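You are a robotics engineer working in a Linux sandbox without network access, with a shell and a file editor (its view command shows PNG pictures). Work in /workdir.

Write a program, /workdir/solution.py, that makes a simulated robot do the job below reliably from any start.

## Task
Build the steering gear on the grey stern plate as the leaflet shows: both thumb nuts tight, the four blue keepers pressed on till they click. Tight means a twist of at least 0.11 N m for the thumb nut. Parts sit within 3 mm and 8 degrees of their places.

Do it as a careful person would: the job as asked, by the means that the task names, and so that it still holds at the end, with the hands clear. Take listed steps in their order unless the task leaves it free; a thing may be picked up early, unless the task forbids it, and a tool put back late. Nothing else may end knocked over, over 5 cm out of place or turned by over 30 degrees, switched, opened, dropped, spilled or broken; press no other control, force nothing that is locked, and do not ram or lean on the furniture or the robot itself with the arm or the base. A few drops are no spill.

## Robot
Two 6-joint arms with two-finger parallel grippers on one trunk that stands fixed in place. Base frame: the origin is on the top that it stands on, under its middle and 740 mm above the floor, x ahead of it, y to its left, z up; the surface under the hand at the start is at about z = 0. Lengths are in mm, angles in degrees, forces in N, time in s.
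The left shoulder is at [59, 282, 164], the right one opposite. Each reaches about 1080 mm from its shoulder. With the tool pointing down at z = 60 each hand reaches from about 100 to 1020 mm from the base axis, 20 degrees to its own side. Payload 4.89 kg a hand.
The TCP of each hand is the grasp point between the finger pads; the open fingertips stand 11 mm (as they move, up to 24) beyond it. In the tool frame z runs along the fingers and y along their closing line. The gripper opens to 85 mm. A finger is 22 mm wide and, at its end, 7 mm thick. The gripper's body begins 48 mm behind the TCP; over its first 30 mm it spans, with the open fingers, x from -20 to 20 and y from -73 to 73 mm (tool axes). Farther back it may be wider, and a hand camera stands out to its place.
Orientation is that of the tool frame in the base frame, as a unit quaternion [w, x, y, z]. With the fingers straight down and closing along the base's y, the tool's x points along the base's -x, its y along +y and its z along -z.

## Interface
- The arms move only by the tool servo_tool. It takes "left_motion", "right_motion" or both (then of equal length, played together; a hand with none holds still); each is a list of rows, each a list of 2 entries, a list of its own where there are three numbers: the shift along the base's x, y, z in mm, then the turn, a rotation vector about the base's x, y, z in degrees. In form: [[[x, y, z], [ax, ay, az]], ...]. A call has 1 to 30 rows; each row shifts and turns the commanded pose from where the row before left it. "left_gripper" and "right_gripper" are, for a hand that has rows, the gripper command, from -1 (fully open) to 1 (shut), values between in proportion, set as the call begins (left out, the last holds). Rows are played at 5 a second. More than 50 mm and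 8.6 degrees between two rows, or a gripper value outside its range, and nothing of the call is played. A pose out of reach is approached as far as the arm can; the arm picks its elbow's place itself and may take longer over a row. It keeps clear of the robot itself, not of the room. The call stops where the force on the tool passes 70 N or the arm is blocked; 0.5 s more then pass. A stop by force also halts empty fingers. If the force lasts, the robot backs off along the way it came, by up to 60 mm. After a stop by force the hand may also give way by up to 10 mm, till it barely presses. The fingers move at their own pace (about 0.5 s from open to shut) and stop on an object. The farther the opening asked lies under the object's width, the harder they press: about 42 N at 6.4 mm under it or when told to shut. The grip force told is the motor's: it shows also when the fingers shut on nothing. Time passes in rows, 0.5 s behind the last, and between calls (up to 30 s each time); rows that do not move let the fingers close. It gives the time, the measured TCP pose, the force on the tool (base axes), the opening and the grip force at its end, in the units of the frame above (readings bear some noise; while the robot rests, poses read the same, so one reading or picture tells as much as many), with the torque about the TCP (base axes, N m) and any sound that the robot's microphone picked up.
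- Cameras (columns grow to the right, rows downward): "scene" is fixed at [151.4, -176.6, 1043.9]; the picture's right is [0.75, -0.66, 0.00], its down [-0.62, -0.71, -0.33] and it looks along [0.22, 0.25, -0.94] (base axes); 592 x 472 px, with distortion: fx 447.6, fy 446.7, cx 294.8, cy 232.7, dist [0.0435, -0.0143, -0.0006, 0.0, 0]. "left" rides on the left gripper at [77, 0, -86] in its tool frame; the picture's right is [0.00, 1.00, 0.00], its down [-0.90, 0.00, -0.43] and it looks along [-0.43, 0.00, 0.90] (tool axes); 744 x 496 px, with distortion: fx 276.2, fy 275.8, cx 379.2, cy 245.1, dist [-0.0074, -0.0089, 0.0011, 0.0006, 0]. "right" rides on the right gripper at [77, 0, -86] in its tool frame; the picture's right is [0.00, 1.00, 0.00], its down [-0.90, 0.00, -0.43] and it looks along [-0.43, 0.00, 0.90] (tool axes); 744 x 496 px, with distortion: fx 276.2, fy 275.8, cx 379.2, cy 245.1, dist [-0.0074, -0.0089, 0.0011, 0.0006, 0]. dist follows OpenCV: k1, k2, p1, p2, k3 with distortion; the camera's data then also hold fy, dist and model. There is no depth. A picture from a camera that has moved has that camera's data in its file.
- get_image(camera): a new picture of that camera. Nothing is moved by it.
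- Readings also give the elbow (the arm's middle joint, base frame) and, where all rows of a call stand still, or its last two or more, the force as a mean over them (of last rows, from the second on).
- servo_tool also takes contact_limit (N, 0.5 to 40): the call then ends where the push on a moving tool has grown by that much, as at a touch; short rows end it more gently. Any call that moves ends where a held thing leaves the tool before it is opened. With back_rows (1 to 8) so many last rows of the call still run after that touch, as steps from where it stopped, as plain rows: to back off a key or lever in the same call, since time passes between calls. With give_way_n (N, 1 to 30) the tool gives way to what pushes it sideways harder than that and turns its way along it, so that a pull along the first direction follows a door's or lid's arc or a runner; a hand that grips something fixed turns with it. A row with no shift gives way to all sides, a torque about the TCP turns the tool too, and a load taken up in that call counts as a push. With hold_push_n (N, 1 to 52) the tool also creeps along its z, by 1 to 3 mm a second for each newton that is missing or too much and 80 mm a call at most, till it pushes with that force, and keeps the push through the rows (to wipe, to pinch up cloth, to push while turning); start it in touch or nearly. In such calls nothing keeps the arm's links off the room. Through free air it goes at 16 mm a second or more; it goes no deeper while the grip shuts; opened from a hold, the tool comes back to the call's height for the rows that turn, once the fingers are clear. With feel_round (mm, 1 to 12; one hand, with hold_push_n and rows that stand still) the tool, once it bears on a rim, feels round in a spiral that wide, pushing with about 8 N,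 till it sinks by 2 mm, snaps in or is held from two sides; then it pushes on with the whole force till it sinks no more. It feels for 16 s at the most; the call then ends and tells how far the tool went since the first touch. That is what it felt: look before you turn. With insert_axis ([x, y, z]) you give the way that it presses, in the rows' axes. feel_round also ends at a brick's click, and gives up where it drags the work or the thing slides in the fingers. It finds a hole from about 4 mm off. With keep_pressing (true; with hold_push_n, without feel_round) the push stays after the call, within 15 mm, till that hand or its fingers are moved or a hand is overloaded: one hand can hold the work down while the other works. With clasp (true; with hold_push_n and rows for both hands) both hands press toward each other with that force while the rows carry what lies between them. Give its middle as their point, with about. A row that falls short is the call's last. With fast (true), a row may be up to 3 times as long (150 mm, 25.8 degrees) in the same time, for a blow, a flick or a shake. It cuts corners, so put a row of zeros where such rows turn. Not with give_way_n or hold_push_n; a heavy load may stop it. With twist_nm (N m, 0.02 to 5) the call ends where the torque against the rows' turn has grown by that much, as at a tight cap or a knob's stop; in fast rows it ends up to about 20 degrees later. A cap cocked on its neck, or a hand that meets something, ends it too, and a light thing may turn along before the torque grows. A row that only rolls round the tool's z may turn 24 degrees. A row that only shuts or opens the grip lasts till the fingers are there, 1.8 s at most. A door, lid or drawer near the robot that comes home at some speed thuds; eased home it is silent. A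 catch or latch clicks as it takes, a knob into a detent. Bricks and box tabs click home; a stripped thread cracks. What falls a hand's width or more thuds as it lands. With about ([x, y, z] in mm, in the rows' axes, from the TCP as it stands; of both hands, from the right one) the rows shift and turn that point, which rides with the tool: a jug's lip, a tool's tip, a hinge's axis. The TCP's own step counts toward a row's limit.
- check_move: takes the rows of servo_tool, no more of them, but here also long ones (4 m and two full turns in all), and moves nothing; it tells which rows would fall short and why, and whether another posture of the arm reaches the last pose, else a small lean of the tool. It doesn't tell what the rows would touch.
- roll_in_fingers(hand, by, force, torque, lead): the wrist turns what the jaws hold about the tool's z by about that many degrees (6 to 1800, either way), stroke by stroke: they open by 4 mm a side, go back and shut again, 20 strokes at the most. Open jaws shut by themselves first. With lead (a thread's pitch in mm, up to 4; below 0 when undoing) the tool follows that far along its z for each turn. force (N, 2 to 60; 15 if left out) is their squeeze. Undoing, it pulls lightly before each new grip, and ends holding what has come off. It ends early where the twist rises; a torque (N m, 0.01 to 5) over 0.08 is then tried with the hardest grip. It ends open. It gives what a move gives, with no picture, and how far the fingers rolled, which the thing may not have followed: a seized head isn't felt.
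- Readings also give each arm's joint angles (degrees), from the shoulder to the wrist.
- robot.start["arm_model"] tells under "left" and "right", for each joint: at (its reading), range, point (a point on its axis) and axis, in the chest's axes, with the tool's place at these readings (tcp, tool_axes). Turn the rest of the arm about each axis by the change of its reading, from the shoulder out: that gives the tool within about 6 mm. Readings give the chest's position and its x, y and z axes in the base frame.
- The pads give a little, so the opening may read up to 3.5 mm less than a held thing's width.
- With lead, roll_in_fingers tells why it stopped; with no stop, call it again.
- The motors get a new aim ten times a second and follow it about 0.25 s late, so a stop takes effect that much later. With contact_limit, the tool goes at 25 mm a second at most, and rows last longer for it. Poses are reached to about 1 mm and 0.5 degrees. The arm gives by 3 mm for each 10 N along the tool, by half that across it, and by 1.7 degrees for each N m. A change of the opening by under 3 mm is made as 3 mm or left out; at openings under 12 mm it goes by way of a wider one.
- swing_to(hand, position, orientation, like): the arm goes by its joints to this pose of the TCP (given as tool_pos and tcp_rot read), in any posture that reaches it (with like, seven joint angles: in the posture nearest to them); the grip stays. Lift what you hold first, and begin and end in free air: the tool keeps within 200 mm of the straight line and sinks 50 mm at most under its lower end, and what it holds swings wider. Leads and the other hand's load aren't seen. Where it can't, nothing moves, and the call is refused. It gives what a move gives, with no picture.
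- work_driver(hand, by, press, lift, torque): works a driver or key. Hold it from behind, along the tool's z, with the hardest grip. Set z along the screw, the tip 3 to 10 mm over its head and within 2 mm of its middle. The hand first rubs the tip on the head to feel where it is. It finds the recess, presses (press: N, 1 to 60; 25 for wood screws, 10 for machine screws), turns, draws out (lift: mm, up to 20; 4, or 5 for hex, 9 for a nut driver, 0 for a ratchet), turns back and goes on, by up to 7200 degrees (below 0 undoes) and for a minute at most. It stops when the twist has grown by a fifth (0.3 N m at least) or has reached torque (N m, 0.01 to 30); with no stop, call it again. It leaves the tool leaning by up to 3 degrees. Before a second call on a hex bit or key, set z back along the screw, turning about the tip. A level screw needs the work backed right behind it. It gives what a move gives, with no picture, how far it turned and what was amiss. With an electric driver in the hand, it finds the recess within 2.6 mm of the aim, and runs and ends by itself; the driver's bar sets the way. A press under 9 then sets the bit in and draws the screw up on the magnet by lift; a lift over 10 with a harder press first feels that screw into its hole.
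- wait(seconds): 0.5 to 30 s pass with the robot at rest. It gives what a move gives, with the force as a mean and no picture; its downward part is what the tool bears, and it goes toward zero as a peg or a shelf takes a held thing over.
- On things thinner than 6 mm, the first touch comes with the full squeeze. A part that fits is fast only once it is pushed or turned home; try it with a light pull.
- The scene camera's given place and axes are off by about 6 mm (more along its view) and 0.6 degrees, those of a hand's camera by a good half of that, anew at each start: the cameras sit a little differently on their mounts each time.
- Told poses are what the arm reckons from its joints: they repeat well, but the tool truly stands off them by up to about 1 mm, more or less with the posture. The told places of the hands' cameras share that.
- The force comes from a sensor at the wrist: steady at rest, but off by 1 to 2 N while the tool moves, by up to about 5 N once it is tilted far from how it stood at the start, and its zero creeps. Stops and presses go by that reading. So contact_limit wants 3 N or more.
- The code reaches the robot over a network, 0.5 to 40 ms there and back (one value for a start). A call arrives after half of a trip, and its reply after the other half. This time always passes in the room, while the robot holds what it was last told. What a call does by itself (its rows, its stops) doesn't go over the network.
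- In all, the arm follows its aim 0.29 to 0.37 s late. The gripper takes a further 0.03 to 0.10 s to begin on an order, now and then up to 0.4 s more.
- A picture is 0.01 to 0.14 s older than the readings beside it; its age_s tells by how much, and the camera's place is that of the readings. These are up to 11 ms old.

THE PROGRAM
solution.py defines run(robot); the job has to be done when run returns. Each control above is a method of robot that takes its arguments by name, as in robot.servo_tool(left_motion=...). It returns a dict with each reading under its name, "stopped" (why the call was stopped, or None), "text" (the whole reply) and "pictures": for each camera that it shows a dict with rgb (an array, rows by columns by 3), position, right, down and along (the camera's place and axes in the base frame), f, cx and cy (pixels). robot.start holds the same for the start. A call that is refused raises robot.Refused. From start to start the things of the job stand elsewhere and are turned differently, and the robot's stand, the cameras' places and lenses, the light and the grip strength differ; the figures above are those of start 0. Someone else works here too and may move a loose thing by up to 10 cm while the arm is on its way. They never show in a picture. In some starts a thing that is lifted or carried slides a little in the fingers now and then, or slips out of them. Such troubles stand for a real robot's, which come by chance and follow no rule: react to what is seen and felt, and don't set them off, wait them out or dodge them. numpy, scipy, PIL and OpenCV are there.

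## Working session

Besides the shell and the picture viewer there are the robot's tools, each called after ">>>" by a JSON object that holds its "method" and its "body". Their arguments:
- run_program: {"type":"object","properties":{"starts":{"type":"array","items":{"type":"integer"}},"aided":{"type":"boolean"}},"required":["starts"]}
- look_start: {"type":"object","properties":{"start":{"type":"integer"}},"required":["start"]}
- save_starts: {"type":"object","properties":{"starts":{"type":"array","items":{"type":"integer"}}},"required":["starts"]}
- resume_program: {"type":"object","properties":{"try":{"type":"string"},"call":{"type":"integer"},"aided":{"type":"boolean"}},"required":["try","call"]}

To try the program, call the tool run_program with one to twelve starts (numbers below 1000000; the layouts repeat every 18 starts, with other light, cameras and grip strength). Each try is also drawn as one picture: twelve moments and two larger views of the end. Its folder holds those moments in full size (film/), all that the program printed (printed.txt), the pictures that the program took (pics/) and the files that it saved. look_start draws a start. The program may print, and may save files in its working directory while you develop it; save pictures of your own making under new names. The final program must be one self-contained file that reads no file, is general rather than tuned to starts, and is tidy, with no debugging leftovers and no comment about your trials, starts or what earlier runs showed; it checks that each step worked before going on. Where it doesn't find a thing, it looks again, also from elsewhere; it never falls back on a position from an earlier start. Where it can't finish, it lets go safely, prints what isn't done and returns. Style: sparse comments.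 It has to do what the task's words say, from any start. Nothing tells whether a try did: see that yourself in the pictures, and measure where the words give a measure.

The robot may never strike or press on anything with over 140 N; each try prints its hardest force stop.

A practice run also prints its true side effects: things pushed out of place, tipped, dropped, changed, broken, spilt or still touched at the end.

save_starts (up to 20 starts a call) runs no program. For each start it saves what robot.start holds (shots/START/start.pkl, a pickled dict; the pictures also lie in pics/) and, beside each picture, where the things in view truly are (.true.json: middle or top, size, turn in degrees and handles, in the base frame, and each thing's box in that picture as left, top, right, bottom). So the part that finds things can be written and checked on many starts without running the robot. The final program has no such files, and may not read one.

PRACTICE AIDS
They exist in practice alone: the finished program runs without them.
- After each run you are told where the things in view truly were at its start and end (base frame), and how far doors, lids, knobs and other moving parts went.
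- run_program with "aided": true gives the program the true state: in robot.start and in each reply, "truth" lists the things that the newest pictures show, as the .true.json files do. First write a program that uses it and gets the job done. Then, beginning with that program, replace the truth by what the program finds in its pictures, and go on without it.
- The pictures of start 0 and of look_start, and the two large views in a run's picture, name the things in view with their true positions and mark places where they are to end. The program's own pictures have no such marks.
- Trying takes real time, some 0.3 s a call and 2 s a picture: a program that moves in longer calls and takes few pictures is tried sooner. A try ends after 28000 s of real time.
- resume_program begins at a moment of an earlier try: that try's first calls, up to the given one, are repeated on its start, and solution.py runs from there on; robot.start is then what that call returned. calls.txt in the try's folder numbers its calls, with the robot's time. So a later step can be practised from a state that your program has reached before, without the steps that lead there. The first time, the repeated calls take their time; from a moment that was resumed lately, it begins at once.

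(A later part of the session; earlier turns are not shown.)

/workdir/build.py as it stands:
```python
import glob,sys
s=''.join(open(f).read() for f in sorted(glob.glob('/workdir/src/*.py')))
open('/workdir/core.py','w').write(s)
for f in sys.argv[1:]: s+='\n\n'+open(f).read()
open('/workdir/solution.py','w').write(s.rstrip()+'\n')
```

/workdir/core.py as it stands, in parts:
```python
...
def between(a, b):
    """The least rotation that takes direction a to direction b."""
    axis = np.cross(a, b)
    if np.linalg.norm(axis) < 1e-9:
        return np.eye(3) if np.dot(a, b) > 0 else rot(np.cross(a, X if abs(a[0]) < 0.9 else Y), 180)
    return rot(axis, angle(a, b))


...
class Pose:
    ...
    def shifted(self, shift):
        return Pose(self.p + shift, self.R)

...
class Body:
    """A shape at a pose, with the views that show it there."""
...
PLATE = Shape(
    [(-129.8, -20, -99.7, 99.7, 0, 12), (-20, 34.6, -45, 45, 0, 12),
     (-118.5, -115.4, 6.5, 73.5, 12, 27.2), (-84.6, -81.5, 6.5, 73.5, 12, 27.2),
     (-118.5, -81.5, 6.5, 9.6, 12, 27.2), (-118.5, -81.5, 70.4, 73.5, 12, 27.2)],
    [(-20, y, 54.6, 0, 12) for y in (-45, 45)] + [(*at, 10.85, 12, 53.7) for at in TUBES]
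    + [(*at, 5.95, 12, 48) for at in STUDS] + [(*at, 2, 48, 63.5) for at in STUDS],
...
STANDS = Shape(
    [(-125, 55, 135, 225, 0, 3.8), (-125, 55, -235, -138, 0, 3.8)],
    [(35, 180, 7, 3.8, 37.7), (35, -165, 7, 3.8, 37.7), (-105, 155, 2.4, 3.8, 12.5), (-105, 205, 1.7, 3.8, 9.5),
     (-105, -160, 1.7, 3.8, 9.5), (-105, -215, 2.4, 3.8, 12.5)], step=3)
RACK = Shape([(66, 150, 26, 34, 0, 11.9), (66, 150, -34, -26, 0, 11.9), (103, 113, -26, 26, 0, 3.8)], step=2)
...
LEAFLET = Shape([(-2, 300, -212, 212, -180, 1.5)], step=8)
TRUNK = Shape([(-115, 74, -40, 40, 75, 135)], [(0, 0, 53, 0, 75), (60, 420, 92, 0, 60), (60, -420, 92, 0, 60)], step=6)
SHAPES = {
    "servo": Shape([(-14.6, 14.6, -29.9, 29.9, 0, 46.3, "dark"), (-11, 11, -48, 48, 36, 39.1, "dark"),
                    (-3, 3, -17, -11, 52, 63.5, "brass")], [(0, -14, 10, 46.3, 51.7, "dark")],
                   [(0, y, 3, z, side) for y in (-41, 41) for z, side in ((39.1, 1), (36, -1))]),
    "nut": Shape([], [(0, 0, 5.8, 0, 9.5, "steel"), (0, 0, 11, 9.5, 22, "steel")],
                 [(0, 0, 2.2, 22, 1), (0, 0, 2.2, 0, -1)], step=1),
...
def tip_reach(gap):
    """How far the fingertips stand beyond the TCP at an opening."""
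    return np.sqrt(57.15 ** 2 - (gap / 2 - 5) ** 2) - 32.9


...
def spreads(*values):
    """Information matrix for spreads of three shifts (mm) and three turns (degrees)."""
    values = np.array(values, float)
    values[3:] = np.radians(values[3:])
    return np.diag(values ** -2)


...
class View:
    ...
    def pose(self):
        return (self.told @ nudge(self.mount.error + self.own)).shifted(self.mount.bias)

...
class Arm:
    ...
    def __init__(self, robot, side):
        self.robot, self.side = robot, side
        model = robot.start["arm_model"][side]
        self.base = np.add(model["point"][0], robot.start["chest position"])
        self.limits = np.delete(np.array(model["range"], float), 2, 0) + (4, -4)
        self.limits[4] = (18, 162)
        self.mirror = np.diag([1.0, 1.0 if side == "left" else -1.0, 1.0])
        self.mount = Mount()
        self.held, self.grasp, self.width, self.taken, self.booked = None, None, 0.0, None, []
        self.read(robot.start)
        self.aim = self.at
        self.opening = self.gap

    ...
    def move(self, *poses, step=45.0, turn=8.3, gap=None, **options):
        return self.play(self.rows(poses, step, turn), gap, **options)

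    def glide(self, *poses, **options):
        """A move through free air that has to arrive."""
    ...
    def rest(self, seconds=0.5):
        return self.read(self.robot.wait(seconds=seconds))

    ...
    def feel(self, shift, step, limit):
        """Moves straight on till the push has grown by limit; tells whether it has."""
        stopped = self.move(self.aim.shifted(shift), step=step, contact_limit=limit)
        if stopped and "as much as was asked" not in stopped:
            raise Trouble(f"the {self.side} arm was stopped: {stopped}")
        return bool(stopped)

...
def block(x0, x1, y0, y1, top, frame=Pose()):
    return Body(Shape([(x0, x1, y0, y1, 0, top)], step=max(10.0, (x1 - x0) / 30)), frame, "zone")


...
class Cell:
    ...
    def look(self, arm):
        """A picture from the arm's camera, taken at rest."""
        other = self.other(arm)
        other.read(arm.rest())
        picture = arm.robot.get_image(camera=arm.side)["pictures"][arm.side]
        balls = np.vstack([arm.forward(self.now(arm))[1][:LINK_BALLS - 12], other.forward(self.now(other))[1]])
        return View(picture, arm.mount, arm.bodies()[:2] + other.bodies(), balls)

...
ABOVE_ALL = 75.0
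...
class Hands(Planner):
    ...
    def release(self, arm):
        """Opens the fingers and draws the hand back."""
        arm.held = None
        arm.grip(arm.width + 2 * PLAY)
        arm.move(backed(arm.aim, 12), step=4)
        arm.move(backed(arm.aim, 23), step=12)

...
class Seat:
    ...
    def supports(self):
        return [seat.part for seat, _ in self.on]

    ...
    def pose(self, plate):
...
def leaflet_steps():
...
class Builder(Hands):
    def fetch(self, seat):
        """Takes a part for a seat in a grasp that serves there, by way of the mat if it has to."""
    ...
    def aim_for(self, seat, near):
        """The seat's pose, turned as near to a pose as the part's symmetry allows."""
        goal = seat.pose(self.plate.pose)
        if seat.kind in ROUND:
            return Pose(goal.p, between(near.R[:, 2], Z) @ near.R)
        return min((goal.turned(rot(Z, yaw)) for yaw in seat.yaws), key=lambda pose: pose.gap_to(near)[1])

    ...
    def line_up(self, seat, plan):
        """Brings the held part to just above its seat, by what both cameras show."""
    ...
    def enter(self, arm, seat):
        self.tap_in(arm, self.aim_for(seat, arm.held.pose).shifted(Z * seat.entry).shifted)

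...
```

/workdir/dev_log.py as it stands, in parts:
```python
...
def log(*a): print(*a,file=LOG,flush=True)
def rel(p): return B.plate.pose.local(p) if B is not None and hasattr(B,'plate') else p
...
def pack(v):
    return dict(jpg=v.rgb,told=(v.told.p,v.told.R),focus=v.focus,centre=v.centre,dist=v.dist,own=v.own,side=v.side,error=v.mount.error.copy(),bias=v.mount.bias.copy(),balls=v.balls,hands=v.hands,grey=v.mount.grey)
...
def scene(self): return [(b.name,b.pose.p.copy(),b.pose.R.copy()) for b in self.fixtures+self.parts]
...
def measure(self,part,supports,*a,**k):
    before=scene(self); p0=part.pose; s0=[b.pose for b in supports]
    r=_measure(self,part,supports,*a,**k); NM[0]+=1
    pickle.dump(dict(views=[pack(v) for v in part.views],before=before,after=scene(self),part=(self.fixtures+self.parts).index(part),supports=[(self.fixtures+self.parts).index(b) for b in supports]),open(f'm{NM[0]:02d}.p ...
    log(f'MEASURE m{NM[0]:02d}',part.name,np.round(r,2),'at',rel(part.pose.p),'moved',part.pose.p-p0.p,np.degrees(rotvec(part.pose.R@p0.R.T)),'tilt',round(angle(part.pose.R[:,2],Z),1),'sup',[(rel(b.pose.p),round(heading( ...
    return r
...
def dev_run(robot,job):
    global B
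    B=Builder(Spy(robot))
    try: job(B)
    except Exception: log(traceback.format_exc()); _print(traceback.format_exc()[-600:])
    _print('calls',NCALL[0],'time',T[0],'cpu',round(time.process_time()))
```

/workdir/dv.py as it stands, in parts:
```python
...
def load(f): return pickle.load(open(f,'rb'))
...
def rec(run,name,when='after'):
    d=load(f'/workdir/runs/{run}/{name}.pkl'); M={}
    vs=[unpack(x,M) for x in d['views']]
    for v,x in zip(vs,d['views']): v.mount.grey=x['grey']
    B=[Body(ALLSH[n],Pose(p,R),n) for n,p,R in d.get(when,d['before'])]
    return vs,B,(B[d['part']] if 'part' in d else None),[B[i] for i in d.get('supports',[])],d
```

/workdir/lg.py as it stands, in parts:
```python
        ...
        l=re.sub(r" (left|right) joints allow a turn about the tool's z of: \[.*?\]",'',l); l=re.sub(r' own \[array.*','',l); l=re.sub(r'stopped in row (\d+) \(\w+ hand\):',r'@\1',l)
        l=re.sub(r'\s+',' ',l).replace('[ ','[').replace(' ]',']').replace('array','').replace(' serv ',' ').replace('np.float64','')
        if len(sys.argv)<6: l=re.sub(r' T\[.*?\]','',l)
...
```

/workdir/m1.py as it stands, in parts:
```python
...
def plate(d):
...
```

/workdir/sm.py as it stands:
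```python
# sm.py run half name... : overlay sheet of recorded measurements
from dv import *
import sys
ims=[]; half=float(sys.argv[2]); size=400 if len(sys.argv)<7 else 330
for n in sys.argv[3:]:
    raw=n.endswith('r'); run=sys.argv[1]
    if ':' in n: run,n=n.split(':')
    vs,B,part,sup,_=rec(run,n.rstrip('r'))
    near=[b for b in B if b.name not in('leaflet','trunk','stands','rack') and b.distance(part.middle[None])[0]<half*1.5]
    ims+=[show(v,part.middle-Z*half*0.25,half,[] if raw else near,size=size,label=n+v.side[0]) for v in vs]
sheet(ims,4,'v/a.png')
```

View /workdir/v/a.png

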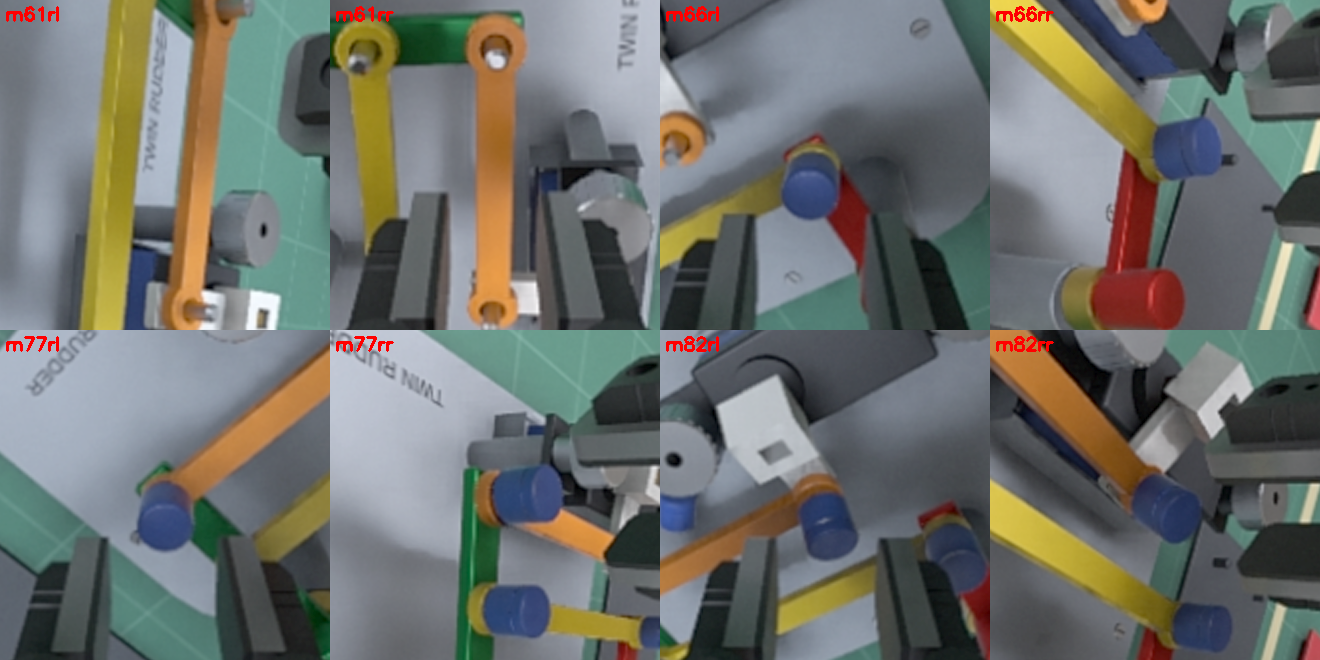

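```bash
cd /workdir && cat > mkstate.py <<'EOF'
# mkstate.py run mNN nfitted -> dev_state.py (embedded state for resume_program)
import sys,pickle,base64,zlib,numpy as np
run,m,n=sys.argv[1],sys.argv[2],int(sys.argv[3])
d=pickle.load(open(f'/workdir/runs/{run}/{m}.pkl','rb'))
st=pickle.load(open('/workdir/shots/%d/start.pkl'%(int(run.split('start')[1])%18),'rb'))
S=dict(scene=[(a,b.tolist(),c.tolist()) for a,b,c in d['after']],mounts={v['side']:(v['error'].tolist(),v['bias'].tolist(),v['grey'].tolist()) for v in d['views']},model=st['arm_model'],n=n)
open('/workdir/dev_state.py','w').write('STATE='+repr(S)+'''
def restore(b):
    sh=dict(SHAPES,plate=PLATE,stands=STANDS,rack=RACK,leaflet=LEAFLET,trunk=TRUNK)
    bodies=[Body(sh[n],Pose(p,R),n) for n,p,R in STATE['scene']]
    b.fixtures=[x for x in bodies if x.name not in SHAPES]; b.parts=[x for x in bodies if x.name in SHAPES]
    b.plate=[x for x in bodies if x.name=='plate'][0]; frame=b.plate.pose; b.views=[]
    b.zones+=[block(-400,450,345,900,45,frame),block(100,450,430,900,290,frame)]; b.floor=ABOVE_ALL
    for arm in b.arms:
        e,bias,grey=STATE['mounts'][arm.side]; arm.mount.error[:]=e; arm.mount.bias[:]=bias; arm.mount.grey=np.array(grey,np.float32); arm.rest(); arm.aim=arm.at
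    seats=leaflet_steps()
    for seat in seats[:STATE['n']]:
        g=seat.pose(frame).p
        seat.part=min((x for x in b.parts if x.name==seat.kind),key=lambda x:np.linalg.norm(x.pose.p-g)); b.fitted.append(seat.part)
    return seats
def resumed(robot,job):
    robot.start.setdefault('arm_model',STATE['model']); dev_run(robot,lambda b:job(b,restore(b)))
''')
EOF
python3 mkstate.py 015_start7 m61 10
cat > dev3.py <<'EOF'
def snap(b,name):
    vs=[b.look(a) for a in b.arms]
    pickle.dump(dict(views=[pack(v) for v in vs],before=scene(b),after=scene(b),part=(b.fixtures+b.parts).index(CUR[0]),supports=[]),open(f'{name}.pkl','wb'))
CUR=[None]
def job(b,seats):
    for k,seat in enumerate(seats[10:]):
        plan=b.fetch(seat); arm,part=plan.arm,plan.arm.held; CUR[0]=part
        b.line_up(seat,plan); b.enter(arm,seat)
        arm.feel(-Z*7,0.7,3); log('KEEPER at',rel(part.pose.p))
        arm.move(arm.at); b.release(arm); part.pose=b.aim_for(seat,part.pose).shifted(Z*1)
        b.measure(part,seat.supports(),spreads(1,1,3,1,1,4),6); seat.part=part; b.fitted.append(part)
        top=part.pose((0,0,13))
        R=between(arm.aim.R[:,2],-Z)@arm.aim.R
        tool=Pose(top+Z*tip_reach(0),R)
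        arm.glide(tool.shifted(Z*12),gap=0); arm.glide(tool.shifted(Z*3),step=4); arm.rest(); zero=arm.force.copy()
        log('TOP',rel(tool.p),zero)
        for i in range(20):
            f=arm.force-zero
            arm.move(arm.aim.shifted(-Z*1.2+f*(1,1,0)/6),step=0.8)
            log('P',k,i,rel(arm.at.p)-rel(tool.p),arm.force-zero,'snap' in arm.text)
            if 'snap' in arm.text or (arm.force-zero)[2]>(22,22,18,15)[k]: break
        snap(b,f'p{k}')
        arm.move(arm.aim.shifted(Z*12),step=1.5); arm.move(arm.aim.shifted(Z*25),gap=30)
        b.measure(part,seat.supports(),spreads(1,1,1,1,1,4),4)
def run(robot): resumed(robot,job)
EOF
python3 build.py dev_log.py dev_state.py dev3.py
```

```text
(no output)
```

>>> {"method": "resume_program", "body": {"try": "015_start7", "call": 941}}

```text
start 7: the program ran to its end; ended at 1706 s after 298 calls; force stops 0; side effects: none; picture: runs/016_start7/film.png
truly, at the start (base frame, mm): steering servo middle [235.0, -338.0, 32.0], turned 21.0 degrees; rudder bush middle [217.0, 90.0, 14.0], turned -137.0 degrees; rudder bush middle [517.0, -215.0, 14.0], turned 171.0 degrees; red tiller middle [515.0, 240.0, 7.0], turned -60.0 degrees; green tiller middle [359.0, -75.0, 13.0], turned 31.0 degrees; servo horn middle [436.0, -221.0, 10.0], turned -129.0 degrees; tie bar middle [538.0, 74.0, 3.0], turned -86.0 degrees; drag link middle [460.0, 71.0, 15.0], turned -93.0 degrees; thumb nut middle [149.0, -14.0, 11.0], turned -108.0 degrees; thumb nut middle [248.0, -181.0, 10.0], turned 0.0 degrees; link keeper middle [608.0, 280.0, 7.0], turned 82.0 degrees; link keeper middle [498.0, -1.0, 7.0], turned -21.0 degrees; link keeper middle [203.0, -174.0, 7.0], turned -27.0 degrees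; link keeper middle [495.0, -107.0, 7.0], turned -85.0 degrees; leaflet middle [664.0, -29.0, 133.0], turned -91.0 degrees
truly, at the end (base frame, mm): steering servo middle [270.0, 110.0, 45.0], turned -90.0 degrees; rudder bush middle [370.0, 20.0, 50.0], turned -154.0 degrees; rudder bush middle [369.0, 120.0, 50.0], turned -135.0 degrees; red tiller middle [349.0, 121.0, 57.0], turned -91.0 degrees; green tiller middle [335.0, 21.0, 56.0], turned -90.0 degrees; servo horn middle [298.0, 96.0, 63.0], turned -93.0 degrees; tie bar middle [329.0, 71.0, 70.0], turned -90.0 degrees; drag link middle [305.0, 58.0, 63.0], turned -100.0 degrees; thumb nut middle [270.0, 69.0, 63.0], turned -117.0 degrees; thumb nut middle [270.0, 151.0, 63.0], turned 107.0 degrees; link keeper middle [328.0, 121.0, 80.0], turned 39.0 degrees; link keeper middle [270.0, 36.0, 19.0], turned 78.0 degrees; link keeper middle [317.0, 95.0, 64.0], turned -62.0 degrees; link keeper middle [328.0, 21.0, 79.0], turned -30.0 degrees; leaflet middle [664.0, -29.0, 133.0], turned -91.0 degrees; wheelhouse roof middle [280.0, 390.0, 12.0], turned -90.0 degrees
calls 298 time 1706.0 cpu 12
```

```bash
cd /workdir; grep -E "^P |^TOP|^KEEPER|^MEASURE" runs/016_start7/log.txt | sed -E "s/ own .*//; s/ +/ /g; s/array//g; s/np.float64//g; s/False//" | cut -c1-190; python3 sm.py 016_start7 45 p0r p1r p2r p3r
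```

```text
MEASURE m03 keeper 0.86 at [-40.52 51.03 97.26] moved [-0.16 1.29 0.05] [0.33 1.2 0.01] tilt 1.5 sup [(([-0.13, 48.43, 63.46]), (-1.9))]
MEASURE m04 keeper 0.83 at [-40.43 49.93 86.64] moved [-0.13 0.25 0.08] [0.16 0.35 0. ] tilt 0.3 sup [(([-0.15, 48.35, 63.45]), (-1.8))]
KEEPER at [-40.69 49.84 73.34]
MEASURE m05 keeper 0.94 at [-40.3 49.84 74.09] moved [-0.1 0.09 -0.13] [ 1.02 -0.76 0.06] tilt 1.3 sup [(([-0.25, 48.83, 63.08]), (-1.3))]
TOP [-40.31 49.58 111.12] [0.4 0. 0.8]
P 0 0 [0.46 0.41 2.22] [-0.4 0. 0.1] 
P 0 1 [0.65 0.32 0.42] [-0.5 0.5 -0.1] 
P 0 2 [ 0.45 0.42 -0.48] [-1. 0. 0.9] 
P 0 3 [-0.66 0.91 -1.38] [-1.2 0. 2.1] 
P 0 4 [-0.76 0.82 -2.07] [-2.4 -0.1 3.9] 
P 0 5 [-1.06 0.61 -2.37] [-2.4 -0.1 4.5] 
P 0 6 [-1.67 0.51 -3.57] [-2.6 -0.2 4.6] 
P 0 7 [-2.57 0.01 -4.47] [-3.3 -0.3 5.8] 
P 0 8 [-2.97 -0.19 -4.97] [-3.2 -0.1 7.2] 
P 0 9 [-3.08 -0.39 -5.77] [-3.6 0. 9.5] 
P 0 10 [-3.18 -0.69 -6.16] [-3. 0.3 10.2] 
P 0 11 [-3.68 -0.19 -6.56] [-2.3 0. 12.7] 
P 0 12 [-3.88 -0.29 -7.06] [-2.1 -0.2 15.2] 
P 0 13 [-4.28 -0.19 -7.16] [-2.3 0.1 17.8] 
P 0 14 [-4.48 -0.39 -7.66] [-3. 0.4 20.6] 
P 0 15 [-4.58 -0.69 -7.66] [-2.3 0.5 21.7] 
P 0 16 [-5.18 -0.59 -7.96] [-2.6 -0.2 23. ] 
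MEASURE m06 keeper 0.63 at [-41.32 50.62 72.58] moved [-1.01 0.78 -1.52] [-0.62 -3.08 -1.11] tilt 3.9 sup [(([-1.65, 49.88, 63.55]), (-3.4))]
MEASURE m09 keeper 0.84 at [-42.38 -50.08 97.9 ] moved [-1.28 -0.97 0.58] [ 1.06 -1.96 -0.03] tilt 2.0 sup [(([ -0.99, -49.56, 63.92]), (-2.2))]
MEASURE m10 keeper 0.85 at [-41.47 -47.79 86.04] moved [-0.2 -0.22 -0.08] [-1.44 1.44 0.01] tilt 1.7 sup [(([ -1.09, -49.54, 63.93]), (-2.2))]
MEASURE m11 keeper 0.86 at [-41.49 -47.97 86.09] moved [0.08 0.08 0.17] [-0.07 -0.1 -0. ] tilt 0.2 sup [(([ -1.09, -49.54, 63.9 ]), (-2.2))]
KEEPER at [-41.93 -47.47 78.59]
MEASURE m12 keeper 0.92 at [-42.15 -47.59 73.57] moved [-0.46 -0.03 -0.59] [-0.31 -2.37 0.04] tilt 2.4 sup [(([ -1.21, -49.83, 64.06]), (-3.0))]
TOP [-42.52 -47.55 110.59] [-0.3 0.3 -0.2]
P 1 0 [ 0.06 -0.52 1.53] [0. 0.1 0.2] 
P 1 1 [-0.15 -0.42 0.33] [-0.2 0.2 0.1] 
P 1 2 [-0.05 -0.42 -0.57] [-0.3 0.2 0.8] 
P 1 3 [-0.16 -0.42 -1.27] [-0.3 0.1 2.6] 
P 1 4 [-0.26 -0.32 -1.37] [-1. 0. 4.5] 
P 1 5 [-0.26 -0.12 -1.77] [-1.2 -0.2 5.2] 
P 1 6 [ 0.04 0.28 -2.67] [-1.5 -0.2 6.9] 
P 1 7 [ 0.03 0.38 -3.27] [-1.9 -0.6 8.8] 
P 1 8 [-0.67 0.28 -3.96] [-1.9 0.2 9.5] True
MEASURE m13 keeper 0.93 at [-41.44 -47.51 72.36] moved [ 0.71 0.08 -1.21] [-0.04 -1.04 0.06] tilt 3.4 sup [(([ -1.16, -49.92, 64.16]), (-3.2))]
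MEASURE m16 keeper 0.84 at [-71.8 -42.63 97.93] moved [-0.15 2.4 0.48] [ 3.55 0.99 -0.16] tilt 3.8 sup [(([ -1.15, -49.81, 64.03]), (-3.0))]
MEASURE m17 keeper 0.82 at [-71.44 -45.53 86.33] moved [0.16 0.26 0.48] [ 0.12 -0.72 0.01] tilt 0.7 sup [(([ -1.1 , -50.19, 64.29]), (-3.4))]
KEEPER at [-71.33 -45.82 72.62]
MEASURE m18 keeper 0.89 at [-71.55 -45.73 71.77] moved [ 0.12 -0.11 -2.53] [ 0.85 -2.35 0.04] tilt 2.5 sup [(([ -1.01, -50.34, 64.41]), (-3.7))]
TOP [-71.92 -45.95 108.79] [0.5 0.1 0.7]
P 2 0 [0.1 0.27 1.72] [-0.4 0. -0.2] 
P 2 1 [-0. 0.37 0.42] [-0.1 -0.3 -0.3] 
P 2 2 [-0. 0.37 -0.18] [-0.1 -0.1 0.3] 
P 2 3 [-0.21 0.17 -1.68] [-0.4 0.2 1.3] 
P 2 4 [-0.21 0.07 -2.08] [-0.9 0.3 2.2] 
P 2 5 [-0.42 0.17 -2.97] [-1.2 0.3 3.3] 
P 2 6 [-0.72 0.17 -3.87] [-1.3 0.3 4.1] 
P 2 7 [-1.02 -0.13 -4.57] [-1.8 0.5 5.9] 
P 2 8 [-1.32 -0.33 -5.07] [-2.2 0.4 7.1] 
P 2 9 [-1.43 -0.63 -5.67] [-2.5 0.4 8.9] 
P 2 10 [-1.83 -0.13 -6.47] [-2.2 0.3 9.5] 
P 2 11 [-2.33 -0.43 -6.97] [-1.8 -0.1 10.8] 
P 2 12 [-2.24 0.17 -7.17] [-2. -0.8 11.4] 
P 2 13 [-2.74 -0.33 -7.86] [-1.6 -0.1 13.5] 
P 2 14 [-2.74 -0.73 -8.46] [-1.6 -0.3 15.9] 
P 2 15 [-2.64 -0.63 -8.96] [-3.2 -0.9 18.9] 
MEASURE m19 keeper 0.91 at [-71.53 -45.82 71.68] moved [ 0.03 -0.09 -0.09] [ 0.21 -0.7 0.04] tilt 3.2 sup [(([ -0.89, -49.78, 63.91]), (-3.4))]
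MEASURE m22 keeper 0.85 at [-68.85 27.47 97.41] moved [-0.16 1.53 0.31] [ 0.36 -0.36 0.02] tilt 0.5 sup [(([-99.78, 25.95, 63.75]), (5.5))]
MEASURE m23 keeper 0.88 at [-69.84 28.62 86.09] moved [-0.03 0.04 -0.21] [ 1.18 1.72 -0.02] tilt 2.1 sup [(([-99.75, 25.93, 63.68]), (6.2))]
MEASURE m24 keeper 0.87 at [-70.25 28.77 86.21] moved [-0.02 0.13 0.14] [-0.14 -0.58 0.01] tilt 0.7 sup [(([-99.69, 25.89, 63.67]), (6.1))]
KEEPER at [-69.6 28.99 74.41]
MEASURE m25 keeper 0.9 at [-69.91 28.57 74.9 ] moved [ 0.06 -0.49 0.56] [-0.34 1.27 0.07] tilt 1.3 sup [(([-99.77, 25.98, 63.8 ]), (4.6))]
TOP [-69.45 28.62 111.93] [0. 0.2 0.3]
P 3 0 [0.16 0. 1.73] [-0.2 0. 0.1] 
P 3 1 [0.06 0.1 0.73] [-0.1 0.2 -0.1] 
P 3 2 [ 0.25 0.1 -0.07] [-0.2 0.2 0.5] 
P 3 3 [ 0.65 -0.09 -1.07] [0.4 0.5 2.1] 
P 3 4 [ 0.75 -0.19 -1.87] [0.9 0.2 3.4] 
P 3 5 [ 0.74 -0.09 -2.27] [ 2. -0.4 4.1] 
P 3 6 [ 1.64 -0.49 -3.48] [ 1.3 -0.5 4.7] 
P 3 7 [ 1.34 -0.19 -3.98] [ 1.7 -0.8 5.5] 
P 3 8 [ 1.73 -0.19 -4.68] [ 1.8 -0.9 6.6] 
P 3 9 [ 2.03 -0.39 -5.48] [ 1.9 -0.6 7.9] 
P 3 10 [ 2.53 -0.59 -6.18] [ 1.6 -0.6 9.7] 
P 3 11 [ 3.22 -0.98 -6.89] [ 1.7 0.1 12. ] 
P 3 12 [ 3.92 -1.18 -7.79] [ 2.3 0.1 12.9] 
P 3 13 [ 4.82 -1.08 -8.99] [ 3. 1.2 13.5] 
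P 3 14 [ 4.61 -0.98 -10.29] [ 3.7 -0.1 12. ] 
P 3 15 [ 5.6 -0.77 -12.4 ] [4.3 0. 7.9] 
P 3 16 [ 4.68 -0.27 -16.39] [1.6 0.7 3.6] 
P 3 17 [ 5.08 -0.17 -17.09] [1.5 0.7 3.9] 
P 3 18 [ 5.67 0.13 -18.3 ] [2. 0.5 4.1] 
P 3 19 [ 5.56 0.43 -20.6 ] [ 1.2 -0.6 1.6] 
MEASURE m26 keeper 0.43 at [-70.1 29.43 75.46] moved [-0.19 0.86 0.56] [ 0.28 0.25 -0.07] tilt 1.5 sup [(([-99.73, 26.51, 62.61]), (6.5))]
```

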